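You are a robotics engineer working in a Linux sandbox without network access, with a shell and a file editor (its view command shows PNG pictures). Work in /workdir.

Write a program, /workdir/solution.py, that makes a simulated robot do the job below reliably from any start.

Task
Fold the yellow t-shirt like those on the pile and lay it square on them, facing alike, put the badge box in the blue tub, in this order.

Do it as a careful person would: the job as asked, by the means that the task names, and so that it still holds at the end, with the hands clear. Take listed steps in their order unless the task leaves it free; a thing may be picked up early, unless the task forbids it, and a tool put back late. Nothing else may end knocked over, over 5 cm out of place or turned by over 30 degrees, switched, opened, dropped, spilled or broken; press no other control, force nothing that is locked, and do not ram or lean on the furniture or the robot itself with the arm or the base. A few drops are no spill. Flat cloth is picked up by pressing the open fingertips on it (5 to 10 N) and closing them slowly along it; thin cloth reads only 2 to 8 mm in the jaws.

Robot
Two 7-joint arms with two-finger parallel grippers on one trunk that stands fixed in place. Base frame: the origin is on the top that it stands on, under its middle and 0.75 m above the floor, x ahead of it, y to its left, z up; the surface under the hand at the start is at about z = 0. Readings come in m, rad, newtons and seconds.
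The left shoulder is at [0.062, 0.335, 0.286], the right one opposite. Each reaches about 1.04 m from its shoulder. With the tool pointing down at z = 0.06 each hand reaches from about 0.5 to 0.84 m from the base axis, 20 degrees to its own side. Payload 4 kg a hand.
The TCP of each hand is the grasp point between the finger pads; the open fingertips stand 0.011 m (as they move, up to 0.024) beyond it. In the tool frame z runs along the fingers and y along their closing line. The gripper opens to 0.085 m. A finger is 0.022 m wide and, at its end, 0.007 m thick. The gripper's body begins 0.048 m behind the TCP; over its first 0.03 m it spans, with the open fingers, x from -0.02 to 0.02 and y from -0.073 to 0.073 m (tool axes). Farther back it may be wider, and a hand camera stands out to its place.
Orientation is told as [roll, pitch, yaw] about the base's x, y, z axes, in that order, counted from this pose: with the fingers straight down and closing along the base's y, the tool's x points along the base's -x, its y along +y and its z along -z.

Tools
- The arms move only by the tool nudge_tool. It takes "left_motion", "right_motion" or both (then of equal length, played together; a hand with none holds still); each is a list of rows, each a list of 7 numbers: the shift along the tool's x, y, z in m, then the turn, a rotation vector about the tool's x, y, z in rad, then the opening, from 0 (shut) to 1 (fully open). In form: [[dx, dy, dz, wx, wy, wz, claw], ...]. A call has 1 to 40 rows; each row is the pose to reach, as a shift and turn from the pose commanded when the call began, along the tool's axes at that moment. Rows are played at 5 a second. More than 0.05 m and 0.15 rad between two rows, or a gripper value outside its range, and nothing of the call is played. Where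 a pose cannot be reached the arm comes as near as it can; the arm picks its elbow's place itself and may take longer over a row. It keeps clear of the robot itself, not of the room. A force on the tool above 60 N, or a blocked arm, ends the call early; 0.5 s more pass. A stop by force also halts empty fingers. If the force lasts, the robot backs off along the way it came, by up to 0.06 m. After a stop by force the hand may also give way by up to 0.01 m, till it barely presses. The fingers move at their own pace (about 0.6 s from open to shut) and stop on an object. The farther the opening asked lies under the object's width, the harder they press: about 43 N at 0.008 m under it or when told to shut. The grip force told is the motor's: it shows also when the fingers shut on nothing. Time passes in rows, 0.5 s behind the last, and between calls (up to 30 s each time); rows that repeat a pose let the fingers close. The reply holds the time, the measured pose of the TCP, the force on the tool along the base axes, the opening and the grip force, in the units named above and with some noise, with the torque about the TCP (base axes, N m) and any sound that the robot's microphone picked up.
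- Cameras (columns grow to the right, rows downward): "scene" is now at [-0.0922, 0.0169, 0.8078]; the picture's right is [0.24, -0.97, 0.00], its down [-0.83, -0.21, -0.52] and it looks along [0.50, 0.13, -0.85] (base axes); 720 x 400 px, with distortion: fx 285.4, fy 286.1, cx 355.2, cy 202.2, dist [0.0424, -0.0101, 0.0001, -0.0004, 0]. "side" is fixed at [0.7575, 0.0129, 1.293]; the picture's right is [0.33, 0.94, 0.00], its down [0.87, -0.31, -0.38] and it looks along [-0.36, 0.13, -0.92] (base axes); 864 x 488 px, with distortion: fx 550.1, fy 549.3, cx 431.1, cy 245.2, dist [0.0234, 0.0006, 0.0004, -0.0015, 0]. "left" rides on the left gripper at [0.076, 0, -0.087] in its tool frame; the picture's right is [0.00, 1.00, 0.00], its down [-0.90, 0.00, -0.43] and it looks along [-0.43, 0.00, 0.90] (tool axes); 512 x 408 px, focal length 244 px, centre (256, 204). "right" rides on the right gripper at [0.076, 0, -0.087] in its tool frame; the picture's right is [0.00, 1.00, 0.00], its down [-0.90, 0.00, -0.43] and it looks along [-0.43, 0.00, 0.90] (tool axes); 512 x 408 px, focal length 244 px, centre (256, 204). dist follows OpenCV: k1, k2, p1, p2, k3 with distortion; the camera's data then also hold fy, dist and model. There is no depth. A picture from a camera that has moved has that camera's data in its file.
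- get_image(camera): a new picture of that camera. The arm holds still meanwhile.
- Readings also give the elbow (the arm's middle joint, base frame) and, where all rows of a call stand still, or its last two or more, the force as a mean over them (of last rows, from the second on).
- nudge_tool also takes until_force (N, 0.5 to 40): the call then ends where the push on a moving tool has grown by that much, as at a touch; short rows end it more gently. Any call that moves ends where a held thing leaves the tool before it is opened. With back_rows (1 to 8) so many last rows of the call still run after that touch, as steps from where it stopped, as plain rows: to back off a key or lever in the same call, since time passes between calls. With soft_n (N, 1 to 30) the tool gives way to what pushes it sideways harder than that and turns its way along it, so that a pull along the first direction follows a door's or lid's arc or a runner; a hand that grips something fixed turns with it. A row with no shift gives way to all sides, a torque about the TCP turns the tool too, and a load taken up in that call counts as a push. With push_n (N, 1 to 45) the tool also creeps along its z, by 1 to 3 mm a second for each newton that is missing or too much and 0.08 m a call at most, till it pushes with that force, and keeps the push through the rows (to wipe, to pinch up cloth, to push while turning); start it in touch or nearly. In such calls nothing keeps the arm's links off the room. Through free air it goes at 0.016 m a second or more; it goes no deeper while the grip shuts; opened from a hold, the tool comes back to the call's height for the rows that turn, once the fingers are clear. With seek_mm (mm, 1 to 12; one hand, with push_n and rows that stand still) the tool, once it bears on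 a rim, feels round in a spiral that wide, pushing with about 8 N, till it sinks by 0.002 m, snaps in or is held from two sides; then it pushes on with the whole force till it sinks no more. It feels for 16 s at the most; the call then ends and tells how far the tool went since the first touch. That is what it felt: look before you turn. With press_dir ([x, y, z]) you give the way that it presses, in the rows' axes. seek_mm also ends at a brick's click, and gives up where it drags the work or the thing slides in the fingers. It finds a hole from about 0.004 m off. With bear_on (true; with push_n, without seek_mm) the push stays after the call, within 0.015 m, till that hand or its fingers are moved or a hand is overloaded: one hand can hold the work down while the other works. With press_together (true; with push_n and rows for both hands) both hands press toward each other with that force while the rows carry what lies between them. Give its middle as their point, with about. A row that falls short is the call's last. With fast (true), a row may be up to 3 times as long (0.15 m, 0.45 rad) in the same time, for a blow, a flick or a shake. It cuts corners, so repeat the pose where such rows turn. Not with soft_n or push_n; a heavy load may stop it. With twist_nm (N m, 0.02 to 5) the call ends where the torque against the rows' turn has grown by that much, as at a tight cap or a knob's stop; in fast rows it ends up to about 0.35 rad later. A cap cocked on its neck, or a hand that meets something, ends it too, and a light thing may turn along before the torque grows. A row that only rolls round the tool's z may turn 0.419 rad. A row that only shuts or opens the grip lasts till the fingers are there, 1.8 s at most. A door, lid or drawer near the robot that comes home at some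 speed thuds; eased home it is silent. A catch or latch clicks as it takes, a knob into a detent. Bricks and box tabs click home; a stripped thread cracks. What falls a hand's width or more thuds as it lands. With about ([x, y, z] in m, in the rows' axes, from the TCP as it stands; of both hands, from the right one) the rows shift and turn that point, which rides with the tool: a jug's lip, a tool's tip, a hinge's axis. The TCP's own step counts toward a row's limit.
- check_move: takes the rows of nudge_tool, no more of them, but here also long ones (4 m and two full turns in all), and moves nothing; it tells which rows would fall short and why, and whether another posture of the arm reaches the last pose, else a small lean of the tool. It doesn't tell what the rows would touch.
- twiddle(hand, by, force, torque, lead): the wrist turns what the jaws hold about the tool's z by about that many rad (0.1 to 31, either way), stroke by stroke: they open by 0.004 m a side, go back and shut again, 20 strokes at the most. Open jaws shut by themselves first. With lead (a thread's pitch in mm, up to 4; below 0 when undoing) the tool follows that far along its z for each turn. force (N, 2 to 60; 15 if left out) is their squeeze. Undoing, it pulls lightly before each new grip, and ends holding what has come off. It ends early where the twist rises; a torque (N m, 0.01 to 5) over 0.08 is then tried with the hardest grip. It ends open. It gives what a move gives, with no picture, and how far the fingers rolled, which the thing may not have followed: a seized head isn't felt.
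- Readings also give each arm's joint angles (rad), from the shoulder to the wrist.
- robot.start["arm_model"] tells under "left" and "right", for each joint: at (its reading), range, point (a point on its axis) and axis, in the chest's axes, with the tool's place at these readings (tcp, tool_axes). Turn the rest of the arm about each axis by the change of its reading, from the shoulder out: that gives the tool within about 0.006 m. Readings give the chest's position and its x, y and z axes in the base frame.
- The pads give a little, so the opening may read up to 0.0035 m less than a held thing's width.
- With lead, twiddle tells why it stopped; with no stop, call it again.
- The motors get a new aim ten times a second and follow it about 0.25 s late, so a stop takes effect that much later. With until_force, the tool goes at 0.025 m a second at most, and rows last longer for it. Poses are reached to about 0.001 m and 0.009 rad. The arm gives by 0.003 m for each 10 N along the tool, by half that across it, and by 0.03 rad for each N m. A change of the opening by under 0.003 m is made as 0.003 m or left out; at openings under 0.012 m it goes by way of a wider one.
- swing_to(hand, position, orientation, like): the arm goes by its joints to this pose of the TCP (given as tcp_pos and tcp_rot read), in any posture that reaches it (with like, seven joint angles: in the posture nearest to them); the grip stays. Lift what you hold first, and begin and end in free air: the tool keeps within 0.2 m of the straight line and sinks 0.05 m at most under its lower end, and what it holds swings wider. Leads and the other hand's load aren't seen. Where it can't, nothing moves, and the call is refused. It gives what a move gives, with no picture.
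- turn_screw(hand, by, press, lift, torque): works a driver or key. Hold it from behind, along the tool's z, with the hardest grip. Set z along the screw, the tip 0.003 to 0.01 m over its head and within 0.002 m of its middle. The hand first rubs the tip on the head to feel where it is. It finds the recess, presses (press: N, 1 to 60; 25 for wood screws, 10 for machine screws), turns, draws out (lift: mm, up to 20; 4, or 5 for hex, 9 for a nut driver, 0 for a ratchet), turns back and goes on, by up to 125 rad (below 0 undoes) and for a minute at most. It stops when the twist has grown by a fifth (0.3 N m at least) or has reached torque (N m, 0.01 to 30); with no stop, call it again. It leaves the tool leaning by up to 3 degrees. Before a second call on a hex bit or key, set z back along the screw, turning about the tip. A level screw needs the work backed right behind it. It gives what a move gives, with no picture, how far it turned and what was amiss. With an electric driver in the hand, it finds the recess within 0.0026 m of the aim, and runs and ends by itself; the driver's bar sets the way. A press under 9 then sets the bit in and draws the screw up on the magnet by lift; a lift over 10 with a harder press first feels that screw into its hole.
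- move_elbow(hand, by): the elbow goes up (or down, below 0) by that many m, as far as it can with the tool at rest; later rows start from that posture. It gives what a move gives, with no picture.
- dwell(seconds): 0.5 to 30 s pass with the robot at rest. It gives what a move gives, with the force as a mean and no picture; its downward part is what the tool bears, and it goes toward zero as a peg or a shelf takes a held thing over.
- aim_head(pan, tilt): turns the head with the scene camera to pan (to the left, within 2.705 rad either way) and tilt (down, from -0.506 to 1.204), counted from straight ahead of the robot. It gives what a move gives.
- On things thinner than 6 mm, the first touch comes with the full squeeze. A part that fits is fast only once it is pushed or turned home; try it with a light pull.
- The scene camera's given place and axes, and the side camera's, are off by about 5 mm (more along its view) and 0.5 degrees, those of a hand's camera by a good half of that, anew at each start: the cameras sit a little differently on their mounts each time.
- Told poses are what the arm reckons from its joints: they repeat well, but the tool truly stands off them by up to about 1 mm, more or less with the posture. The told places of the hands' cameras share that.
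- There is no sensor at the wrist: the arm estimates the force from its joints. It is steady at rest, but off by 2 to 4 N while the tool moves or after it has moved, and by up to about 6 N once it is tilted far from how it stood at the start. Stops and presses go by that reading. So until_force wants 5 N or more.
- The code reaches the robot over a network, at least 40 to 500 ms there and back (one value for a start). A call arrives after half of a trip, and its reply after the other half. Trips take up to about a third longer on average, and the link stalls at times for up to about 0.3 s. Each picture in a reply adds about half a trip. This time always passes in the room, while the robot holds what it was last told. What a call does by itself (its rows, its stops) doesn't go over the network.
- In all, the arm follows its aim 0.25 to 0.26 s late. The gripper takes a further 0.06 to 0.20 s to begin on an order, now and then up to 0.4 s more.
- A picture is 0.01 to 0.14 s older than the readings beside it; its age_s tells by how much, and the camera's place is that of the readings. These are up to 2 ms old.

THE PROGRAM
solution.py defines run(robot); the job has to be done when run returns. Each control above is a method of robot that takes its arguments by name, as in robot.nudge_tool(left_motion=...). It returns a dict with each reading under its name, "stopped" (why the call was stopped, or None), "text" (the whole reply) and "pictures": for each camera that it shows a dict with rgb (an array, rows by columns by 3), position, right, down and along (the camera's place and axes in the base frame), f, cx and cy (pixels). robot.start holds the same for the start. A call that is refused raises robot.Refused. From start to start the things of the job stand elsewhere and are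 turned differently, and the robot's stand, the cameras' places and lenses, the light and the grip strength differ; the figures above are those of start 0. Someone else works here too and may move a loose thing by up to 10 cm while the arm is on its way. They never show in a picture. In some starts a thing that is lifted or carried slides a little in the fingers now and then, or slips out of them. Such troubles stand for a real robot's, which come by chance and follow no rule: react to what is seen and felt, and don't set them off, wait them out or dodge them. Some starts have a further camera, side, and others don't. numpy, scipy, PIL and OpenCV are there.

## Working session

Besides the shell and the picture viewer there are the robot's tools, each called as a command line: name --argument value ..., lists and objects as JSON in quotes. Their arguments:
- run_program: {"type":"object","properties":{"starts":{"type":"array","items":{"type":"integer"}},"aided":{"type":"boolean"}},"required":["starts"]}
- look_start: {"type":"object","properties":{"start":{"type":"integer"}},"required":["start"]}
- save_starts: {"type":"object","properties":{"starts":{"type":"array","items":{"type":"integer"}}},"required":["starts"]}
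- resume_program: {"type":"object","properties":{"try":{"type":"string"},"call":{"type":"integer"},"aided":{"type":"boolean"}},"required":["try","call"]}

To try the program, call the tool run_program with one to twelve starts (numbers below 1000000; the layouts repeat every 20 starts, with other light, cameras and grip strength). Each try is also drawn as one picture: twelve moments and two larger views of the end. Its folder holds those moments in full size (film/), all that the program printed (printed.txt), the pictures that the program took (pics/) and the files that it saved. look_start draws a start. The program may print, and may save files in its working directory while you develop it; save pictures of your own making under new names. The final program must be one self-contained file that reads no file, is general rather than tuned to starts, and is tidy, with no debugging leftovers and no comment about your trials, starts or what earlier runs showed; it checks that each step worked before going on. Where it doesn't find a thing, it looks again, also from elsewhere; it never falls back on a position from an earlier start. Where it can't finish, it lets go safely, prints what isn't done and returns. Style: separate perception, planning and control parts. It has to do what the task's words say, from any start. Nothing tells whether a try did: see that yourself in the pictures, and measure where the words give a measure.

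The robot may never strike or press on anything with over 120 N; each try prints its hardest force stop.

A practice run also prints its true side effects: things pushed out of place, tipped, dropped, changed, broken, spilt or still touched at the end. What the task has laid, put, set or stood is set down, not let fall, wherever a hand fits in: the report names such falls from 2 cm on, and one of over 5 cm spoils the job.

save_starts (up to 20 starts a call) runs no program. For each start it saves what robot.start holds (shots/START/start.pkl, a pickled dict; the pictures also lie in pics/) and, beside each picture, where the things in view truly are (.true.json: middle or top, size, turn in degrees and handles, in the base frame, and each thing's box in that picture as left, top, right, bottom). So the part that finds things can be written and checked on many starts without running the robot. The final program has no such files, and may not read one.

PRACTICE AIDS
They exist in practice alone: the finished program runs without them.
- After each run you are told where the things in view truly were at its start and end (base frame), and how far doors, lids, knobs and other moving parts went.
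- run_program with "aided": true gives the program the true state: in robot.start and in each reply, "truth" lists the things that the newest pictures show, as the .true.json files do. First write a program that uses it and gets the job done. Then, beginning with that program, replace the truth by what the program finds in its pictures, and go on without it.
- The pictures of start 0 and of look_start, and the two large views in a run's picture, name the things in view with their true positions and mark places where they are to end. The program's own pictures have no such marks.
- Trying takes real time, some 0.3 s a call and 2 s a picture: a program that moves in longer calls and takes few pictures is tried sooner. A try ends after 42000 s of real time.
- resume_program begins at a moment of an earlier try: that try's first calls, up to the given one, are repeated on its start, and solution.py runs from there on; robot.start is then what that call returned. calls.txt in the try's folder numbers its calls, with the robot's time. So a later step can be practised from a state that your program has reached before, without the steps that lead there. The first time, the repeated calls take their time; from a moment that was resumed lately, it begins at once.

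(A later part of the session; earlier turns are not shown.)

```bash
cd /workdir; wc -l src/* sim/*.py; cat src/a_head.py src/b_perception.py
```

```text
   133 src/a_head.py
   356 src/b_perception.py
   176 src/c_planning.py
   152 src/d_control.py
   190 src/e_desk.py
   267 src/f_shirt.py
   182 sim/cloth.py
    55 sim/go.py
   155 sim/jit.py
    43 sim/kin.py
    62 sim/lab.py
    13 sim/mont.py
    85 sim/old_a_head.py
   124 sim/old_c_control.py
    79 sim/render.py
    13 sim/t0.py
   262 sim/world.py
     3 sim/x0.py
    16 sim/x1.py
    25 sim/x2.py
    25 sim/x2b.py
    16 sim/x3.py
    17 sim/x4.py
    24 sim/x5.py
    19 sim/x6.py
  2492 total
"""Fold the yellow t-shirt onto the pile, then put the badge box in the blue tub.

The shirt is lifted and regripped by its lowest point until it hangs from two opposite corners. It
is laid out flat with the print up, and its lower half is folded under. Then it is pinched along one
side fold and let down on the pile in a zigzag, which tucks both sides under. The basket, the pile's
board and the box's tray are slid aside as far as the work needs, and slid back afterwards.

Lengths are in m and angles in degrees, in the base frame, unless said otherwise.
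"""
import cv2
import numpy as np
from scipy import ndimage
from scipy.optimize import least_squares, minimize
from scipy.spatial.transform import Rotation

# ================================================================ what is known beforehand

HANDS = ('left', 'right')
OTHER = {'left': 'right', 'right': 'left'}
SIDE = {'left': 1, 'right': -1}
SHOULDER = {hand: np.array([0.06, 0.33 * SIDE[hand], 0.286]) for hand in HANDS}
HEAD = np.array([-0.16, 0.0, 0.875])
FINGERS_DOWN = np.diag([-1.0, 1.0, -1.0])
OPEN = 0.085
FINGER_WIDTH = 0.022
TIP = 0.024                     # shut fingertips beyond the TCP
CAMERA = np.array([0.076, 0.0, -0.111])     # a hand's camera in the tool's axes, from the fingertips
SIGHT = np.array([-0.2, 0.0, 1.0])          # the middle of what it sees past the fingers
UPPER_ARM, FOREARM, WRIST_TO_TIP = 0.421, 0.314, 0.334
WRIST_REACH = (0.30, 0.705)     # easy distances from shoulder to wrist
WRIST_BEND, WRIST_ROLL = 103.0, 150.0
ROW_TIME = 0.2

TABLE = np.array([[0.0, -0.44], [0.74, 0.92]])      # nearest right and farthest left corner
BASKET = (0.31, 0.24, 0.06)
BOX = (0.075, 0.05, 0.03)
TRAY = (0.105, 0.085, 0.009)
TUB = (0.15, 0.11, 0.035)
FLOOR_THICKNESS = 0.004         # of the tray and the tub
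BOARD_MARGIN = 0.017            # the board stands out this far beside the pile

# Half the outline of the flat shirt as (u, v): u from the middle outward, v from the neck downward.
PATTERN = np.array([(0.0, 0.03), (0.04, 0.024), (0.074, 0.0), (0.201, 0.055), (0.367, 0.174),
                    (0.275, 0.298), (0.24, 0.281), (0.232, 0.45), (0.228, 0.675)])
NECK, SLEEVE_TIP, ARMPIT, HEM_CORNER = PATTERN[[2, 4, 6, 8]]
SHIRT_LENGTH = HEM_CORNER[1]
SLEEVE_GRIP = 0.25              # u at which a sleeve's top edge is pinched


class Trouble(Exception):
    """A step did not work out."""


# ================================================================ geometry

def norm(vector):
    return float(np.linalg.norm(vector))


def unit(vector):
    return np.asarray(vector, float) / (norm(vector) + 1e-12)


def heading(vector):
    return float(np.degrees(np.arctan2(vector[1], vector[0])))


def direction(angle):
    return np.array([np.cos(np.radians(angle)), np.sin(np.radians(angle))])


def wrap(angle, period=360.0):
    return (angle + period / 2) % period - period / 2


def at_height(points, z):
    points = np.asarray(points, float)[..., :2]
    return np.concatenate([points, np.full(points.shape[:-1] + (1,), float(z))], -1)


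def along_outline(corners, spacing):
    """Evenly spaced points on a closed polygon."""
    sides = zip(corners, np.roll(corners, -1, 0))
    return np.vstack([np.linspace(a, b, max(1, round(norm(b - a) / spacing)), endpoint=False) for a, b in sides])


class Place:
    """A flat thing's own axes on the table: the first points to `angle`, the second to its left."""

    def __init__(self, x, y, angle):
        self.origin = np.array([x, y], float)
        self.angle = float(angle)
        self.axes = np.array([direction(angle), direction(angle + 90)])

    def world(self, points):
        return self.origin + np.asarray(points, float) @ self.axes

    def local(self, points):
        return (np.asarray(points, float)[..., :2] - self.origin) @ self.axes.T


class Block(Place):
    """An upright box-shaped thing."""

    def __init__(self, x, y, angle, size, foot=0.0):
        super().__init__(x, y, angle)
        self.size = np.array(size, float)
        self.foot, self.top = foot, foot + size[2]

    def corners(self, margin=0.0):
        return self.world(np.array([(1, 1), (-1, 1), (-1, -1), (1, -1)]) * (self.size[:2] / 2 + margin))

    def vertices(self, margin=0.0):
        return np.vstack([at_height(self.corners(margin), z) for z in (self.foot, self.top + margin)])

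    def covers(self, points, margin=0.0):
        return (abs(self.local(points)) < self.size[:2] / 2 + margin).all(-1)


def shirt_outline(length=SHIRT_LENGTH):
    """The flat shirt's outline down to a given length."""
    half = np.vstack([PATTERN[:7], [(side_seam(length), length)]])
    return np.vstack([half, half[:0:-1] * (-1, 1)])


def side_seam(v):
    return float(np.interp(v, PATTERN[6:, 1], PATTERN[6:, 0]))


def top_edge(u):
    return float(np.interp(abs(u), PATTERN[:5, 0], PATTERN[:5, 1]))


# ================================================================ perception

CELL = 0.002
EDGE_DROP = 0.014               # the rounded edges of a folded shirt lie this far under its top


def yellowness(rgb):
    r, g, b = np.moveaxis(rgb, -1, 0)
    return (np.minimum(r, g) - b) / (np.maximum(r, g) + 10) * (g < 1.1 * r)


def is_yellow(rgb):
    return yellowness(rgb) > 0.3


def is_red(rgb):
    r, g, b = np.moveaxis(rgb, -1, 0)
    return (r > 1.7 * g + 8) & (r > 1.6 * b + 8) & (g - b < 0.3 * (r - b))


def is_blue(rgb):
    r, g, b = np.moveaxis(rgb, -1, 0)
    return (b > 1.7 * r + 8) & (b > 1.15 * g)


def largest_patch(mask, least=1):
    """The largest connected patch of a mask; empty if it has fewer than `least` cells."""
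    labels, count = ndimage.label(mask)
    sizes = np.bincount(labels.ravel(), minlength=2)[1:]
    return labels == (1 + sizes.argmax() if count and sizes.max() >= least else -1)


def grid(low, high, cell):
    """Points of the table's plane, indexed by x and then y."""
    return np.stack(np.meshgrid(*(np.arange(a, b, cell) for a, b in zip(low, high)), indexing='ij'), -1)


def fill_polygon(shape, corners):
    """A mask of the polygon whose corners are given as (row, column)."""
    mask = np.zeros(shape, np.uint8)
    cv2.fillPoly(mask, [np.rint(corners[:, ::-1] * 16).astype(np.int32)], 1, shift=4)
    return mask > 0


def overlap(a, b):
    return (a & b).sum() / max((a | b).sum(), 1)


class View:
    """A picture with its camera. `clear` tells the pixels that no limb hides.

    For a camera on a hand, `gap` is the opening of that hand's fingers.
    """

    def __init__(self, picture, limbs, gap=None):
        self.on_hand = gap is not None
        self.rgb = cv2.GaussianBlur(np.asarray(picture['rgb'], np.float32), (0, 0), 0.7)
        self.position = np.array(picture['position'], float)
        self.axes = np.array([picture['right'], picture['down'], picture['along']], float)
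        self.focal = np.array([picture['f'], picture.get('fy', picture['f'])], float)
        self.centre = np.array([picture['cx'], picture['cy']], float)
        self.distortion = np.array(picture.get('dist', np.zeros(5)), float)
        height, width = self.rgb.shape[:2]
        pixels = np.dstack(np.meshgrid(np.arange(1.5, width, 4), np.arange(1.5, height, 4)))
        flat = cv2.undistortPoints(((pixels - self.centre) / self.focal).reshape(-1, 1, 2), np.eye(3), self.distortion)
        across, down = np.moveaxis(flat.reshape(pixels.shape), -1, 0)
        rays = np.dstack([across, down, np.ones_like(down)]) @ self.axes
        rays /= np.linalg.norm(rays, axis=-1, keepdims=True)
        hidden = np.zeros(down.shape, bool)
        if self.on_hand:
            hidden = (down > 0.115) & ((abs(across) > 3.6 * gap - 0.03) | (down > 0.5))
        for a, b, radius in limbs:
            for offset in np.linspace(a, b, 12) - self.position:
                hidden |= rays @ offset > np.sqrt(max(offset @ offset - radius ** 2, 0))
        self.clear = cv2.resize(np.uint8(~hidden), (width, height), interpolation=cv2.INTER_NEAREST)

    def project(self, points):
        local = (np.asarray(points, float) - self.position) @ self.axes.T
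        x, y = np.moveaxis(np.clip(local[..., :2] / np.maximum(local[..., 2:], 1e-6), -20, 20), -1, 0)
        k1, k2, p1, p2, k3 = self.distortion
        square = np.minimum(x * x + y * y, 3.5)
        gain = 1 + square * (k1 + square * (k2 + square * k3))
        return np.stack([x * gain + 2 * p1 * x * y + p2 * (square + 2 * x * x),
                         y * gain + 2 * p2 * x * y + p1 * (square + 2 * y * y)], -1) * self.focal + self.centre

    def sample(self, points, image=None):
        """The picture's colours, or another image's values, at a two-dimensional array of points."""
        pixels = self.project(points).astype(np.float32)
        return cv2.remap(self.rgb if image is None else image, pixels, None, cv2.INTER_LINEAR)

    def sees(self, points):
        return self.sample(points, self.clear.astype(np.float32)) > 0.99

    def silhouette(self, vertices):
        hull = cv2.convexHull(self.project(vertices).astype(np.float32))[:, 0]
        return fill_polygon(self.clear.shape, hull[:, ::-1])

    def without(self, block):
        """The picture with a block blacked out."""
        return self.rgb * ~self.silhouette(block.vertices(0.012))[..., None]


# ---------------------------------------------------------------- rigid things

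def find_block(view, colour, size, foot, zone):
    """Fit a block's silhouette to the largest patch of a colour within a zone of the table, or None."""
    points = grid(*zone, CELL)
    tops = at_height(points, foot + size[2])
    coloured = colour(view.sample(tops)) & view.sees(tops)
    closed = ndimage.binary_closing(np.pad(coloured, 6), iterations=5)[6:-6, 6:-6]
    patch = largest_patch(ndimage.binary_opening(closed, iterations=5), 0.3 * size[0] * size[1] / CELL ** 2)
    if not patch.any():
        return None
    patch = ndimage.binary_dilation(patch, iterations=3) & coloured
    hull = cv2.convexHull(points[patch].astype(np.float32))[:, 0]
    normals = direction(np.arange(0, 360, 5)).T
    extents = (hull @ normals.T).max(0) + CELL / 2

    def misfit(p):
        rays = Block(*p[:3], size, foot).vertices() - view.position
        seen = view.position[:2] + rays[:, :2] * (foot + size[2] - view.position[2]) / rays[:, 2:]
        return (seen @ normals.T).max(0) - p[3] - extents     # p[3] allows for blur and round corners

    best = min((least_squares(misfit, [*hull.mean(0), angle, 0], loss='soft_l1', f_scale=0.002, x_scale='jac')
                for angle in (-60, 0, 60)), key=lambda result: result.cost)
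    found = Block(*best.x[:2], wrap(best.x[2], 180), size, foot)
    whole = view.sees(at_height(found.corners(0.004), found.top)[None]).all()
    return found if whole and np.median(abs(best.fun)) < 0.004 and abs(best.x[3]) < 0.09 * size[0] else None


def find_rim(view, size, near, reach, angles):
    """The rectangular rim near a point along which the picture gets darker inward, or None."""
    cell = 0.003 if size[0] > 0.2 else 0.0015
    extent = reach + norm(size[:2]) / 2 + 0.01
    points = at_height(grid(near - extent, near + extent, cell), size[2])
    shade = np.log(view.sample(points).max(-1) + 10)
    slopes = [ndimage.gaussian_filter(shade, 1.0, order=order) for order in ((1, 0), (0, 1))]
    usable = ndimage.binary_erosion(view.sees(points), iterations=3) & ~ndimage.binary_dilation(
        is_red(view.sample(points)) | is_yellow(view.sample(points)), iterations=3)
    steps = np.arange(-reach, reach + 1e-9, cell)
    first = int(round((extent - reach) / cell))
    best = (0.0, None)
    for angle in angles:
        corners = Block(0, 0, angle, size).corners(-cell)
        scores = []
        for a, b in zip(corners, np.roll(corners, -1, 0)):
            outward = unit(a + b)
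            slope = (slopes[0] * outward[0] + slopes[1] * outward[1]) * usable
            edge = np.maximum(slope / (abs(slope) + 0.06), -0.1)
            cells = np.rint(np.linspace(0.88 * a + 0.12 * b, 0.12 * a + 0.88 * b, 20) / cell).astype(int) + first
            scores.append(np.mean([edge[i:i + len(steps), j:j + len(steps)] for i, j in cells], 0))
        score = np.mean(scores, 0)
        i, j = np.unravel_index(score.argmax(), score.shape)
        if score[i, j] > best[0]:
            best = (score[i, j], Block(near[0] + steps[i], near[1] + steps[j], angle, size))
    return best[1] if best[0] > 0.3 else None


def find_pile(view, zone, top):
    """The rectangle round the folded shirts, with its first axis from the collar to the fold, or None."""
    points = grid(*zone, CELL)
    edges = at_height(points, top - EDGE_DROP)
    yellow = ndimage.binary_opening(is_yellow(view.sample(edges)) & view.sees(edges), iterations=3)
    patch = ndimage.binary_fill_holes(largest_patch(yellow, 0.04 / CELL ** 2))
    if not patch.any():
        return None
    centre, sides, angle = cv2.minAreaRect(points[patch].astype(np.float32))
    pile = Block(*centre, angle + 90 * (sides[1] > sides[0]), (max(sides) + CELL, min(sides) + CELL, top))
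    whole = view.sees(at_height(pile.corners(0.004), top - EDGE_DROP)[None]).all()
    marks = find_print(view, pile)
    if not whole or marks is None or patch.sum() * CELL ** 2 < 0.8 * sides[0] * sides[1]:
        return None
    lettering, stripe = pile.local(marks)
    return Block(*centre, wrap(pile.angle + 180 * (stripe[0] < lettering[0])), pile.size)


def find_print(view, pile):
    """The middles of the topmost print and of the red stripe under its lettering, or None."""
    points = pile.world(grid(-0.36 * pile.size[:2], 0.36 * pile.size[:2], CELL))
    colours = view.sample(at_height(points, pile.top))
    ink = ndimage.binary_opening(~is_yellow(colours))
    stripe = largest_patch(colours[..., 0] > 1.9 * colours[..., 1], 10)
    return np.array([points[ink].mean(0), points[stripe].mean(0)]) if ink.any() and stripe.any() else None


# ---------------------------------------------------------------- the hanging shirt

def hanging_cloth(view, grip, pile):
    """The points that look like cloth on the upright plane through a grip that faces the camera."""
    across = direction(heading(grip - view.position) + 90)
    plane = grid((-0.25, 0.04), (0.25, grip[2]), 0.003)
    points = np.dstack([grip[:2] + plane[..., :1] * across, plane[..., 1]])
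    return points[largest_patch(ndimage.binary_opening(is_yellow(view.sample(points, view.without(pile)))), 60)]


def lowest_part(cloth, rise):
    """The middle of the lowest lobe of hanging cloth, `rise` above its end."""
    end = cloth[cloth[:, 2] < cloth[:, 2].min() + 0.004].mean(0)
    level = cloth[abs(cloth[:, 2] - end[2] - rise) < 0.004]
    apart = np.linalg.norm(level - end, axis=1)
    return level[apart < apart.min() + 0.012].mean(0)


def hanging_tip(level_view, head_view, grip, pile, rise):
    """Where to grip the lowest lobe: a level view gives the line to it, the head how far along."""
    cloth = hanging_cloth(level_view, grip, pile)
    if not len(cloth):
        return None
    spot = lowest_part(cloth, rise)
    offsets = np.arange(-0.14, 0.14, 0.002)
    line = spot + np.outer(offsets, unit(spot - level_view.position))
    for slack in (0.0, 0.01, 0.025):
        hits = is_yellow(head_view.sample(line[None] + (0, 0, slack), head_view.without(pile)))
        run = np.flatnonzero(largest_patch(hits[0], 4))
        if len(run):
            return line[min((run[0] + run[-1]) // 2, run[0] + 12)]
    return None


# ---------------------------------------------------------------- the shirt on the table

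class Cloth:
    """The shirt on the table as seen from above, each spot taken from the best view of it."""

    def __init__(self, views, pile, height=0.004):
        self.points = grid(*TABLE, CELL)
        points = at_height(self.points, height)
        colours = np.zeros(points.shape, np.float32)
        coarseness = np.full(points.shape[:2], np.inf)
        for view in views:
            distance = np.linalg.norm(points - view.position, axis=-1) * (1 if view.on_hand else 10)
            better = view.sees(points) & (distance < coarseness)
            colours[better] = view.sample(points, view.without(pile))[better]
            coarseness[better] = distance[better]
        self.seen = np.isfinite(coarseness)
        yellow = ndimage.binary_opening(is_yellow(colours), iterations=2)
        self.mask = ndimage.binary_fill_holes(largest_patch(yellow, 0.004 / CELL ** 2))
        self.ink = ndimage.binary_opening(self.mask & ~yellow & self.seen)
        self.area = self.mask.sum() * CELL ** 2
        outside = np.pad(self.seen & ~self.mask, 1)
        self.outside_by = CELL * (ndimage.distance_transform_edt(~self.mask)
                                  - ndimage.distance_transform_edt(~outside)[1:-1, 1:-1])
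        self.sure = ndimage.binary_erosion(self.seen, iterations=3)

    def _read(self, layer, points):
        cells = (np.asarray(points, float) - TABLE[0]) / CELL
        return ndimage.map_coordinates(layer, np.atleast_2d(cells).T, output=float, order=1, mode='nearest')

    def distance(self, points):
        """How far points lie outside the cloth; negative on it."""
        return self._read(self.outside_by, points)

    def thickest_spot(self):
        return self.points.reshape(-1, 2)[ndimage.distance_transform_edt(self.mask).argmax()]

    def edge(self, point, outward, reach=0.06):
        """Where the cloth ends on the way outward through a point."""
        line = point + np.outer(np.arange(reach, -reach, -0.001), outward)
        return line[np.argmax(np.r_[self.distance(line)[:-1] < 0, True])]

    def cover(self, polygons, step=1):
        """The seen cells that polygons cover, on every `step`-th cell."""
        seen = self.seen[::step, ::step]
        masks = [fill_polygon(seen.shape, (polygon - TABLE[0]) / (CELL * step)) for polygon in polygons]
        return np.any(masks, 0) & seen

    def match(self, polygons):
        return overlap(self.cover(polygons, 3), self.mask[::3, ::3])

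    def snap(self, place, outline):
        """Shift and turn a place till the given points of its outline lie on the cloth's edge."""
        outline = outline[self._read(self.sure.view(np.uint8), place.world(outline)) > 0.5]
        if len(outline) < 12:
            return place
        pivot = outline.mean(0)
        first = np.r_[place.world(pivot), place.angle]

        def moved(p):
            return Place(*Place(*p).world(-pivot), p[2])

        def misfit(p):
            return np.r_[self.distance(moved(p).world(outline)), (p - first) * (0.05, 0.05, 0.0003)]

        best = first
        for scale in (0.015, 0.004):
            best = least_squares(misfit, best, loss='cauchy', f_scale=scale, x_scale=(1, 1, 200)).x
        return moved(best)

    def find(self, outline):
        """The place at which an outline fits best, and how well it fits."""
        middle = grid(outline.min(0), outline.max(0), 0.01).reshape(-1, 2)
        middle = middle[[cv2.pointPolygonTest(outline.astype(np.float32), p, False) > 0 for p in middle]].mean(0)
        centre = self.points[self.mask].mean(0)
        places = [Place(*Place(*centre, angle).world(-middle), angle) for angle in range(0, 360, 5)]
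        places.sort(key=lambda place: -self.match([place.world(outline)]))
        rivals = [place for place in places if abs(wrap(place.angle - places[0].angle)) > 90]
        places = [self.snap(place, along_outline(outline, 0.01)) for place in (places[0], rivals[0])]
        return max(((place, self.match([place.world(outline)])) for place in places), key=lambda pair: pair[1])

    def shows_print(self, place):
        u, v = place.local(self.points[self.ink]).T
        return ((abs(u) < 0.11) & (abs(v - 0.21) < 0.09)).sum() * CELL ** 2 > 0.0015

    def missing(self, place, points):
        """How far the farthest of the shirt's given points lies outside the cloth."""
        return self.distance(place.world(points)).max()


def assess(cloth, pile):
    """How the shirt lies, and its place: 'halved', 'flat' (print up), 'open' (spread somehow) or 'heap'."""
    place, match = cloth.find(shirt_outline(pile.size[0]))
    if match > 0.83 and cloth.shows_print(place) and abs(wrap(place.angle)) < 25:
        return 'halved', place
    place, match = cloth.find(shirt_outline())
    if match < 0.7 or abs(wrap(place.angle, 180)) > 25:
        return 'heap', None
    body = np.array([(0.07, 0.015), (0.19, 0.065), (0.22, 0.4), (0.215, 0.66)])
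    whole = cloth.missing(place, np.vstack([body, body * (-1, 1)])) < 0.015
    return 'flat' if match > 0.83 and whole and cloth.shows_print(place) else 'open', place


def doubled_outline(place, point, line):
    """The two leaves of a shirt that is folded along a line through a point toward the line's right."""
    outline = place.world(along_outline(shirt_outline(), 0.02))
    leftward = direction(line + 90)
    offset = ((outline - point) @ leftward)[:, None]
    return [outline - np.maximum(offset, 0) * leftward, outline - (offset + np.maximum(offset, 0)) * leftward]


def find_doubled_shirt(cloth, grips):
    """Fit a shirt that lies folded beyond the line between two grips, one of them on a hem corner.

    Gives the match, the hand at the hem, the place of the leaf with that corner's side seam, the
    sign of u on that side, and the angle between the seam and the fold.
    """
    line = heading(grips['left'] - grips['right'])
    fits = []
    for hand in HANDS:
        side = SIDE[hand]
        corner = (HEM_CORNER - 0.015) * (side, 1)

        def place(p):
            angle = line - 90 * side + side * p[2]
            return Place(*Place(*(grips[hand][:2] + p[:2] / 1000), angle).world(-corner), angle)

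        def mismatch(p):
            return (norm(p[:2]) / 150) ** 2 - cloth.match(doubled_outline(place(p), grips[hand][:2], line))

        start = min((np.array([0.0, 0.0, angle]) for angle in range(10, 61, 5)), key=mismatch)
        best = minimize(mismatch, start, method='Nelder-Mead',
                        options={'initial_simplex': start + np.vstack([np.zeros(3), np.diag([20, 20, 4])]),
                                 'xatol': 1, 'fatol': 0.002})
        fits.append((-best.fun, hand, place(best.x), side, best.x[2]))
    return max(fits, key=lambda fit: fit[0])
```

```bash
cd /workdir; cat src/c_planning.py src/d_control.py
```

```text
# ================================================================ planning
# A waypoint holds the place of the shut fingertips, the azimuth that the fingers point to, their
# dip below level, their roll, and the gap between the jaws. With no roll the jaws close along a
# level line and the camera is on top or on the far side. Yaw is where the camera's side points
# when the tool is set upright; the jaws close across it.

def tool_axes(azimuth, dip, roll):
    a, d = np.radians([azimuth, dip])
    z = np.array([np.cos(d) * np.cos(a), np.cos(d) * np.sin(a), -np.sin(d)])
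    x = np.array([np.sin(d) * np.cos(a), np.sin(d) * np.sin(a), np.cos(d)])
    return np.stack([x, np.cross(z, x), z], 1) @ Rotation.from_rotvec([0, 0, np.radians(roll)]).as_matrix()


def tip_shortfall(gap):
    """How far the fingertips stand back from their shut place at this gap."""
    return float(np.interp(gap, [0.013, 0.029, 0.042, 0.059, 0.072, 0.085], [0, 0.0004, 0.002, 0.005, 0.0083, 0.013]))


def outward(hand, point):
    return heading(np.asarray(point)[:2] - SHOULDER[hand][:2])


def steepest_dip(hand, point, azimuth, lean=125.0):
    """The dip nearest to upright that keeps the wrist in easy reach, and by how much that fails."""
    dips = np.arange(90 - lean, 90.1 + min(lean, 35), 0.5)
    d = np.radians(dips)
    fingers = np.c_[np.outer(np.cos(d), direction(azimuth)), -np.sin(d)]
    wrists = np.asarray(point) - WRIST_TO_TIP * fingers - SHOULDER[hand]
    reach = np.linalg.norm(wrists, axis=1)
    level = np.linalg.norm(wrists[:, :2], axis=1)
    at_wrist = np.arccos(np.clip((reach ** 2 + FOREARM ** 2 - UPPER_ARM ** 2) / (2 * reach * FOREARM), -1, 1))
    slope = np.arctan2(wrists[:, 2], level) - at_wrist
    forearms = np.c_[wrists[:, :2] * (np.cos(slope) / level)[:, None], np.sin(slope)]
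    bend = np.degrees(np.arccos(np.clip((forearms * fingers).sum(1), -1, 1)))
    excess = (np.maximum(np.maximum(reach - WRIST_REACH[1], WRIST_REACH[0] - reach), 0)
              + 0.0035 * np.maximum(bend - WRIST_BEND, 0))
    best = np.argmin(excess * 1e5 + abs(dips - 90))
    return float(dips[best]), float(excess[best])


def upright(hand, point, yaw=None, gap=0.0):
    """The waypoint at a point with the tool as upright as the arm allows."""
    azimuth = outward(hand, point)
    roll = 0.0 if yaw is None else np.clip(azimuth - yaw, -WRIST_ROLL, WRIST_ROLL)
    return np.array([*point, azimuth, steepest_dip(hand, point, azimuth)[0], roll, gap], float)


def shifted(waypoint, by=(0, 0, 0), gap=None):
    return np.r_[waypoint[:3] + by, waypoint[3:6], waypoint[6] if gap is None else gap]


def easy_yaw(hand, point, yaw):
    """Of a yaw and its opposite, the one that needs less roll."""
    return outward(hand, point) + wrap(yaw - outward(hand, point), 180)


def viewpoint(hand, point, height, yaw=None):
    """The waypoint at a height from which a hand's camera has a point of the table in full sight."""
    def miss(spot):
        waypoint = upright(hand, at_height(spot, height), yaw)
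        axes = tool_axes(*waypoint[3:6])
        camera, sight = waypoint[:3] + axes @ CAMERA, axes @ SIGHT
        cramped = max(0.29 - norm(spot - SHOULDER[hand][:2]), 0)
        return norm(point - (camera - sight * camera[2] / sight[2])[:2]) + 10 * cramped

    best = np.asarray(point, float)
    for step in (0.08, 0.08, 0.04, 0.02, 0.01):
        best = min(best + grid((-step, -step), (1.5 * step, 1.5 * step), step).reshape(-1, 2), key=miss)
    return upright(hand, at_height(best, height), yaw, OPEN)


def touching(hand, point, yaw, gap):
    """The waypoint with both open fingertips just on a level point, as near to a yaw as reach allows."""
    for turn in sorted(range(-90, 91, 10), key=abs):
        azimuth = easy_yaw(hand, point, yaw + turn)
        dip, excess = steepest_dip(hand, point, azimuth, lean=25.0)
        if excess < 0.008:
            fingers = tool_axes(azimuth, dip, 0)[:, 2]
            edge = (0, 0, FINGER_WIDTH / 2 * abs(np.cos(np.radians(dip))))
            return np.array([*(point + tip_shortfall(gap) * fingers + edge), azimuth, dip, azimuth - yaw - turn, gap])
    raise Trouble('a spot on the table is out of reach')


def resample(keys, rows, calm):
    """One key a row along straight legs. `calm` rows are averaged, so hanging cloth does not swing."""
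    times = np.r_[0, np.cumsum(rows)]
    count = max(1, int(np.ceil(times[-1] - 1e-6)))
    track = np.array([np.interp(np.linspace(0, times[-1], count + 1)[1:], times, column) for column in keys.T]).T
    padded = np.vstack([keys[:1]] * (calm - 1) + [track] + [keys[-1:]] * (calm - 1))
    return np.array([padded[i:i + calm].mean(0) for i in range(count + calm - 1)])


class Hold:
    """Two hands that keep a line of cloth taut.

    A stance is the line's middle and its heading from the right hand to the left one. `twist` is
    each tool's yaw from that heading.
    """

    def __init__(self, waypoints):
        left, right = waypoints['left'], waypoints['right']
        self.stance = np.r_[(left[:3] + right[:3]) / 2, wrap(heading(left - right) - 90) + 90]
        self.span = norm((left - right)[:2])
        self.twist = {hand: waypoints[hand][3] - waypoints[hand][5] - self.stance[3] for hand in HANDS}

    def waypoints(self, stance, wider=0.0):
        half = np.r_[direction(stance[3]), 0] * (self.span + wider) / 2
        return {hand: upright(hand, stance[:3] + SIDE[hand] * half, stance[3] + self.twist[hand]) for hand in HANDS}

    def tracks(self, stances, speed, calm):
        keys = np.array([self.stance, *stances], float)
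        steps = np.diff(keys, axis=0)
        travel = np.linalg.norm(steps[:, :3], axis=1) + abs(np.radians(steps[:, 3])) * max(self.span / 2, 0.25)
        rows = [self.waypoints(stance) for stance in resample(keys, travel / (speed * ROW_TIME) + 1e-6, calm)]
        return {hand: np.array([row[hand] for row in rows]) for hand in HANDS}


def hanging_pose(hand, z):
    """Where one hand holds the shirt up, in sight of the head and in reach of the other hand."""
    point, azimuth = (0.60, 0.08 * SIDE[hand], z), -45.0 * SIDE[hand]
    return np.array([*point, azimuth, steepest_dip(hand, point, azimuth)[0], 0.0, 0.0])


def reaching_in(hand, point, back, gap):
    """The level pose, camera down and some way back from a point, in which a hand takes hanging cloth."""
    azimuth = -65.0 * SIDE[hand]
    return np.array([*(point - back * np.r_[direction(azimuth), 0]), azimuth, 0.0, -180.0 * SIDE[hand], gap])


def wheel(start, end, riser):
    """Legs that turn the line between two grips over, without slack or strain; `riser` goes up."""
    sinker = OTHER[riser]
    lines = [pose[riser][:3] - pose[sinker][:3] for pose in (start, end)]
    angles = [np.arctan2(line[1] * SIDE[riser], -line[2]) for line in lines]
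    legs = []
    for share in np.linspace(0, 1, 5)[1:]:
        leg = {hand: start[hand] + share * (end[hand] - start[hand]) for hand in HANDS}
        middle = (leg[riser][:3] + leg[sinker][:3]) / 2
        angle = np.interp(share, (0, 1), angles)
        half = np.interp(share, (0, 1), [norm(line[1:]) / 2 for line in lines])
        for hand, sign in ((riser, 1), (sinker, -1)):
            leg[hand][1:3] = middle[1:] + sign * half * np.array([np.sin(angle) * SIDE[riser], -np.cos(angle)])
        legs.append(leg)
    return legs


def sleeve_spot(cloth, place, side):
    """Where to pinch a sleeve's top edge, and the yaw that closes the jaws along that edge."""
    ends = place.world([(u * side, top_edge(u)) for u in (SLEEVE_GRIP - 0.01, SLEEVE_GRIP + 0.01)])
    outward_way = direction(heading(ends[1] - ends[0]) - 90 * side)
    return cloth.edge(ends.mean(0), outward_way, 0.04) - 0.017 * outward_way, heading(outward_way)


def hem_spot(cloth, place, side):
    """Where to pinch a hem corner, and the yaw that closes the jaws along the hem."""
    along, across = place.axes[1], side * place.axes[0]
    spot = place.world((HEM_CORNER - (0.034, 0.018)) * (side, 1))
    spot = cloth.edge(spot, along, 0.04) - 0.018 * along
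    return cloth.edge(spot, across, 0.06) - 0.034 * across, heading(along)


def zigzag(pile, grips):
    """Stances that let the half-folded shirt down on the pile with both sides tucked under.

    `grips` are the two pinches in the shirt's own coordinates. The long side hangs lowest: its sleeve
    lands first and is laid out to the pile's edge, then the hands come back over it.
    """
    target = Place(*pile.world((-pile.size[0] / 2, 0)), pile.angle - 90)
    u, v = np.mean(grips, 0)
    edge = pile.size[1] / 2
    hanging = u + SLEEVE_TIP[0]
    path = [(SLEEVE_TIP[0] - 2 * edge, hanging + 0.03), (SLEEVE_TIP[0] - 2 * edge, hanging),
            (-edge - 0.01, u + edge - 0.045), (0.0, u - 0.02), (edge - 0.025, 0.02), (edge - 0.02, 0.012)]
    return [np.r_[target.world((across, v)), pile.top + height, wrap(pile.angle - 90) + 90] for across, height in path]


# ================================================================ control

class Rig:
    """Both arms and the head, driven through waypoints."""

    def __init__(self, robot):
        self.robot = robot
        self.state = robot.start
        self.now = {}
        for hand in HANDS:
            self.now[hand] = np.array([0, 0, 0, 0, 90, 180, min(self.gap(hand), OPEN)], float)
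            self._adopt_measured(hand)

    def gap(self, hand):
        return float(self.state[hand + '_width'])

    def holds_cloth(self, hand):
        return self.now[hand][6] == 0 and self.gap(hand) > 0.0007

    def force(self, hand):
        return np.array(self.state[hand + '_force'], float)

    def tip(self, hand):
        return self.now[hand][:3].copy()

    def _measured(self, hand):
        axes = Rotation.from_euler('xyz', self.state[hand + '_tcp_rot']).as_matrix() @ FINGERS_DOWN
        return np.array(self.state[hand + '_tcp_pos']) + TIP * axes[:, 2], axes

    def _adopt_measured(self, hand):
        tip, axes = self._measured(hand)
        guess = self.now[hand][3:6].copy()

        def misfit(angles):
            return np.r_[Rotation.from_matrix(axes.T @ tool_axes(*angles)).as_rotvec(), 5e-4 * (angles - guess)]

        self.now[hand] = np.r_[tip, least_squares(misfit, guess).x, self.now[hand][6]]

    def swing(self, hand, waypoint):
        """Go to a waypoint by the joints, into the posture with the elbow up."""
        axes = tool_axes(*waypoint[3:6])
        self.state = self.robot.swing_to(
            hand=hand, position=(waypoint[:3] - TIP * axes[:, 2]).tolist(),
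            orientation=Rotation.from_matrix(axes @ FINGERS_DOWN).as_euler('xyz').tolist(),
            like=[-float(np.radians(waypoint[3])) * SIDE[hand], 0.3, 0.0, 1.5, 0.0, 1.3, 0.0])
        self.now[hand] = np.r_[waypoint[:6], self.now[hand][6]]
        self._adopt_measured(hand)

    def _rows(self, hand, track):
        """Rows for nudge_tool, and whether they are too long for plain rows."""
        track = np.vstack([self.now[hand], track])
        axes = np.array([tool_axes(*waypoint[3:6]) for waypoint in track])
        tcps = track[:, :3] - TIP * axes[:, :, 2]
        turns = Rotation.from_matrix(axes[0].T @ axes)
        too_long = (np.linalg.norm(np.diff(tcps, axis=0), axis=1).max() > 0.049
                    or (turns[:-1].inv() * turns[1:]).magnitude().max() > 0.145)
        rows = np.c_[(tcps - tcps[0]) @ axes[0], turns.as_rotvec(), np.clip(track[:, 6] / OPEN, 0, 1)]
        return rows[1:].tolist(), bool(too_long)

    def _split_sharp_turns(self, tracks):
        """The tracks with rows put in wherever one row would turn a tool too far."""
        full = {hand: np.vstack([self.now[hand], track]) for hand, track in tracks.items()}
        turns = [Rotation.from_matrix([tool_axes(*waypoint[3:6]) for waypoint in track]) for track in full.values()]
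        parts = np.ceil(np.max([(r[:-1].inv() * r[1:]).magnitude() for r in turns], 0) / 0.36 + 1e-9)
        return {hand: resample(track, parts, 1) for hand, track in full.items()}

    def play(self, tracks, **options):
        """Play one waypoint a row; tell whether the hands arrived. Options go to nudge_tool."""
        tracks = self._split_sharp_turns(tracks)
        for first in range(0, len(next(iter(tracks.values()))), 40):
            arguments = dict(options)
            for hand, track in tracks.items():
                arguments[hand + '_motion'], too_long = self._rows(hand, track[first:first + 40])
                if too_long:
                    arguments['fast'] = True
            self.state = self.robot.nudge_tool(**arguments)
            arrived = not self.state['stopped']
            for hand, track in tracks.items():
                self.now[hand] = track[first:first + 40][-1].copy()
                tip, axes = self._measured(hand)
                askew = Rotation.from_matrix(axes.T @ tool_axes(*self.now[hand][3:6])).magnitude()
                arrived = arrived and norm(tip - self.tip(hand)) < 0.015 and askew < 0.08
            for hand in tracks:
                astray = norm(self._measured(hand)[0] - self.tip(hand)) > 0.003 and norm(self.force(hand)) < 4
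                if options or astray or not arrived:
                    self._adopt_measured(hand)
            if not arrived:
                return False
        return True

    def try_move(self, *legs, speed=0.4, calm=1, **options):
        """Play legs in turn. A leg maps hands to waypoints and may set its 'speed' and least 'rows'."""
        hands = [hand for hand in HANDS if any(hand in leg for leg in legs)]
        keys, rows = [np.array([self.now[hand] for hand in hands])], []
        for leg in legs:
            keys.append(np.array([leg.get(hand, last) for hand, last in zip(hands, keys[-1])]))
            step = keys[-1] - keys[-2]
            turn = abs(np.c_[step[:, 3:6], step[:, 3] - step[:, 5]]).max()
            travel = np.linalg.norm(step[:, :3], axis=1).max() / (leg.get('speed', speed) * ROW_TIME)
            rows.append(np.ceil(max(leg.get('rows', 1), travel, turn / 16) - 1e-6))
        track = resample(np.reshape(keys, (len(keys), -1)), rows, calm)
        return self.play({hand: track[:, 7 * i:7 * i + 7] for i, hand in enumerate(hands)}, **options)

    def move(self, *legs, **options):
        if not self.try_move(*legs, **options):
            raise Trouble('an arm did not get to its place')

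    def hop(self, goals, *legs, clearance=0.11):
        """Go to waypoints by way of a safe height, then play further legs."""
        def raised(waypoints):
            return {hand: shifted(waypoints[hand], (0, 0, max(clearance - waypoints[hand][2], 0))) for hand in goals}

        route = [leg for leg, end in ((raised(self.now), self.now), (raised(goals), goals))
                 if any(end[hand][2] < clearance - 0.005 for hand in goals)]
        self.move(*route, goals, *legs)

    def carry(self, hold, *stances, speed=0.3, calm=6):
        """Take a two-handed hold through stances, easing in from the tools' present poses."""
        tracks = hold.tracks(stances, speed, calm)
        for hand, track in tracks.items():
            fade = np.linspace(1, 0, min(len(track), 8) + 1)[1:, None]
            track[:len(fade), :6] += fade * (self.now[hand] - hold.waypoints(hold.stance)[hand])[:6]
        hold.stance = np.array(stances[-1], float)
        if not self.play(tracks):
            raise Trouble('the hands did not get to their place with the shirt')

    def wait(self, seconds):
        self.state = self.robot.dwell(seconds=seconds)

    def _limbs(self, camera):
        """Capsules round the parts of the arms that may stand in a camera's way."""
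        limbs = []
        for hand in HANDS:
            if hand != camera:
                tip, axes = self._measured(hand)
                elbow, wrist = np.array(self.state[hand + '_elbow']), tip - WRIST_TO_TIP * axes[:, 2]
                palm = tip - 0.11 * axes[:, 2]
                limbs += [(at_height(SHOULDER[hand], 0), SHOULDER[hand], 0.06), (SHOULDER[hand], elbow, 0.075),
                          (elbow, wrist, 0.07), (wrist, palm, 0.06), (palm, palm + 0.08 * axes[:, 0], 0.06),
                          (palm, tip - 0.02 * axes[:, 2], 0.04 + self.gap(hand) / 2)]
        return limbs

    def look(self, camera):
        picture = self.robot.get_image(camera=camera)['pictures'][camera]
        return View(picture, self._limbs(camera), self.gap(camera) if camera in HANDS else None)

    def aim_head(self, point):
        offset = np.asarray(point, float) - HEAD
        self.state = self.robot.aim_head(pan=float(np.arctan2(offset[1], offset[0])),
                                         tilt=float(np.arctan2(-offset[2], norm(offset[:2]))))
```

```bash
cd /workdir; cat src/e_desk.py
```

```text
# ================================================================ the job: the rigid things

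LEFT_ZONE = np.array([[0.1, 0.3], [0.76, 0.94]])    # where the pile, the box and the tub are sought
RIGHT_ZONE = np.array([[0.2, -0.45], [0.6, 0.05]])  # where the basket's middle is sought
BASKET_ASIDE = -0.375           # y of the basket's middle while the shirt is spread out
PILE_NEAR = 0.325               # y of the pile's middle where both hands reach over it
FREE_UP_TO = 0.48               # y up to which the table is needed for the shirt
OTHER_LOOKS = (((0.0, 0.0), 0.0), ((0.03, -0.06), 0.08), ((-0.06, 0.05), 0.08), ((0.0, -0.12), 0.14))


class Desk:
    """Finds the rigid things, makes room among them, puts them back and moves the box."""

    def __init__(self, rig):
        self.rig = rig
        self.pile = self.basket = self.box = self.tray = self.tub = None
        self.homes = {}

    # ---------------------------------------------------------------- finding

    def search(self, hand, name, point, height, finder, yaw=0.0):
        for shift, rise in OTHER_LOOKS:
            self.rig.hop({hand: viewpoint(hand, np.add(point, shift), height + rise, yaw)})
            found = finder(self.rig.look(hand))
            if found is not None:
                return found
        raise Trouble(f'the {name} is not to be seen')

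    def find_pile(self, near, top):
        zone = (np.maximum(near - (0.3, 0.25), TABLE[0]), np.minimum(near + (0.3, 0.25), TABLE[1] + 0.02))
        self.pile = self.search('left', 'pile', near, 0.4, lambda view: find_pile(view, zone, top), 90.0)
        return self.pile

    def find_basket(self):
        middle = RIGHT_ZONE.mean(0)
        self.basket = self.search('right', 'basket', self.basket.origin if self.basket else middle, 0.42,
                                  lambda view: find_rim(view, BASKET, middle, 0.25, np.arange(-40, 41, 2)))
        return self.basket

    def find_small_thing(self, name, last, colour, size, foot):
        """Find the box or the tub from close by; if it is not known yet, from afar first."""
        def finder(view):
            return find_block(view, colour, size, foot, LEFT_ZONE)

        last = last or self.search('left', name, LEFT_ZONE.mean(0) + (0.17, 0), 0.36, finder)
        return self.search('left', name, last.origin, 0.2, finder)

    def find_box(self):
        self.box = self.find_small_thing('badge box', self.box, is_red, BOX, FLOOR_THICKNESS)
        return self.box

    def find_tub(self):
        self.tub = self.find_small_thing('blue tub', self.tub, is_blue, TUB, 0.0)
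        return self.tub

    def find_tray(self):
        near = (self.tray or self.box).origin
        self.tray = self.search('left', 'tray', near, 0.22,
                                lambda view: find_rim(view, TRAY, near, 0.11, np.arange(-90, 90, 4)))
        return self.tray

    def survey(self):
        """Find everything, and feel how high the pile is."""
        self.find_tub()
        self.find_box()
        self.find_tray()
        pile = self.find_pile(LEFT_ZONE.mean(0) + (-0.04, 0.1), 0.04)
        above = upright('left', at_height(pile.origin, pile.top + 0.04), 0.0)
        self.rig.hop({'left': above})
        self.rig.try_move({'left': shifted(above, (0, 0, -0.07))}, speed=0.025, until_force=6)
        self.find_pile(pile.origin, self.rig.tip('left')[2])

    # ---------------------------------------------------------------- sliding

    def push(self, hand, x, start, end, z, yaw):
        """Push along y with both open fingertips."""
        down, there = (upright(hand, (x, y, z - tip_shortfall(OPEN)), yaw, OPEN) for y in (start, end))
        back = shifted(there, (0, 0.012 * np.sign(start - end), 0))
        self.rig.hop({hand: shifted(down, (0, 0, 0.08))}, clearance=0.18)
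        self.rig.try_move({hand: down}, speed=0.025, until_force=8)
        if self.rig.tip(hand)[2] < down[2] + 0.003:
            self.rig.move({hand: down}, {hand: there, 'speed': 0.1}, {hand: back}, {hand: shifted(back, (0, 0, 0.18))})

    def slide_basket(self, y):
        """Push the basket's left wall from outside or inside till its middle is at y."""
        for _ in range(4):
            basket = self.find_basket()
            self.homes.setdefault('basket', basket.origin)
            if abs(basket.origin[1] - y) < 0.018:
                return
            side = np.sign(basket.origin[1] - y)
            wall = basket.origin[1] + BASKET[1] / 2
            end = y + BASKET[1] / 2 + side * (FINGER_WIDTH / 2 + 0.002)
            self.push('right', basket.origin[0], wall + side * 0.035, end, 0.016, 90.0)
            basket.origin[1] = y
        raise Trouble('the basket does not slide')

    def slide_board(self, y, top=None):
        """Push the board under the pile till the pile's middle is at y."""
        for _ in range(4):
            pile = self.find_pile(self.pile.origin, top or self.pile.top)
            self.homes.setdefault('pile', pile.origin)
            if abs(pile.origin[1] - y) < 0.015:
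                return
            side = np.sign(pile.origin[1] - y)
            edge = side * (pile.size[1] / 2 + BOARD_MARGIN + FINGER_WIDTH / 2)
            self.push('left', pile.origin[0], pile.origin[1] + edge + side * 0.014, y + edge, 0.0015, 90.0 * side)
            pile.origin[1] = y
        raise Trouble('the board does not slide')

    def slide_tray(self, goal):
        """Drag the tray to a point by the box that stands in it."""
        for _ in range(4):
            tray = self.find_tray()
            self.homes.setdefault('tray', tray.origin)
            if norm(tray.origin - goal) < 0.015:
                return
            self.grip_box()
            if not tray.covers(self.box.origin, -0.02):
                self.set_box_down(tray)
            grip = self.rig.now['left']
            play = 0.011 * unit(goal - tray.origin)
            ends = [upright('left', at_height(point, grip[2]), grip[3] - grip[5], grip[6]) for point in (goal + play, goal)]
            self.rig.move(*({'left': end} for end in ends), speed=0.06)
            self.let_box_go()
            tray.origin, self.box.origin = goal, goal
        raise Trouble('the tray does not slide')

    def make_room(self):
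        corners = np.vstack([self.tray.corners(), self.box.corners()])
        board_end = self.pile.corners(BOARD_MARGIN)[:, 0].max()
        if corners[:, 0].min() < board_end + 0.01 or corners[:, 1].min() < FREE_UP_TO:
            extent = np.ptp(self.tray.corners(), axis=0) / 2
            self.slide_tray(np.array([max(self.tray.origin[0], board_end + 0.025 + extent[0]),
                                      self.tub.corners()[:, 1].min() - 0.012 - extent[1]]))
        self.slide_basket(BASKET_ASIDE)

    # ---------------------------------------------------------------- the box

    def holds_box(self):
        return abs(self.rig.gap('left') - BOX[1]) < 0.007

    def grip_box(self):
        for _ in range(5):
            box = self.find_box()
            yaw = easy_yaw('left', box.origin, box.angle)
            above, down = (upright('left', at_height(box.origin, z), yaw, OPEN) for z in (box.top + 0.02, 0.014))
            self.rig.hop({'left': above})
            again = find_block(self.rig.look('left'), is_red, BOX, FLOOR_THICKNESS, LEFT_ZONE)
            if again is None or norm(again.origin - box.origin) > 0.01:
                continue
            if self.rig.try_move({'left': down}, speed=0.025, until_force=8):
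                self.rig.move({'left': shifted(down, gap=BOX[1] - 0.004), 'rows': 4}, {'rows': 2})
                if self.holds_box():
                    return
            self.let_box_go()
        raise Trouble('the badge box cannot be gripped')

    def set_box_down(self, vessel):
        """Carry the box low over the rims and lower it into the tray or the tub till it stands."""
        grip = self.rig.now['left'].copy()
        over = upright('left', at_height(vessel.origin, grip[2] + TUB[2] + 0.008),
                       easy_yaw('left', vessel.origin, vessel.angle), grip[6])
        self.rig.move({'left': shifted(grip, (0, 0, over[2] - grip[2]))}, {'left': over}, speed=0.12)
        if not self.holds_box():
            raise Trouble('the badge box slipped out')
        self.rig.try_move({'left': shifted(over, (0, 0, grip[2] - over[2] - 0.008))}, speed=0.02, until_force=6)
        if self.rig.tip('left')[2] > grip[2] + 0.02:
            self.rig.hop({'left': shifted(grip, (0, 0, 0.01))}, {'left': grip, 'speed': 0.03}, clearance=over[2])
            raise Trouble('the badge box did not go in')
        self.box.origin = vessel.origin.copy()

    def let_box_go(self):
        loose = shifted(self.rig.now['left'], gap=max(self.rig.gap('left'), BOX[1] + 0.014))
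        self.rig.move({'left': loose}, {'rows': 2}, {'left': shifted(loose, (0, 0, 0.09)), 'speed': 0.15})

    def put_box_in_tub(self):
        for _ in range(4):
            tub = self.find_tub()
            if tub.covers(self.find_box().origin, -0.015):
                return
            self.grip_box()
            try:
                self.set_box_down(tub)
            except Trouble as trouble:
                print(f'Trying again: {trouble}.')
            self.let_box_go()
        raise Trouble('the badge box does not stay in the tub')
```

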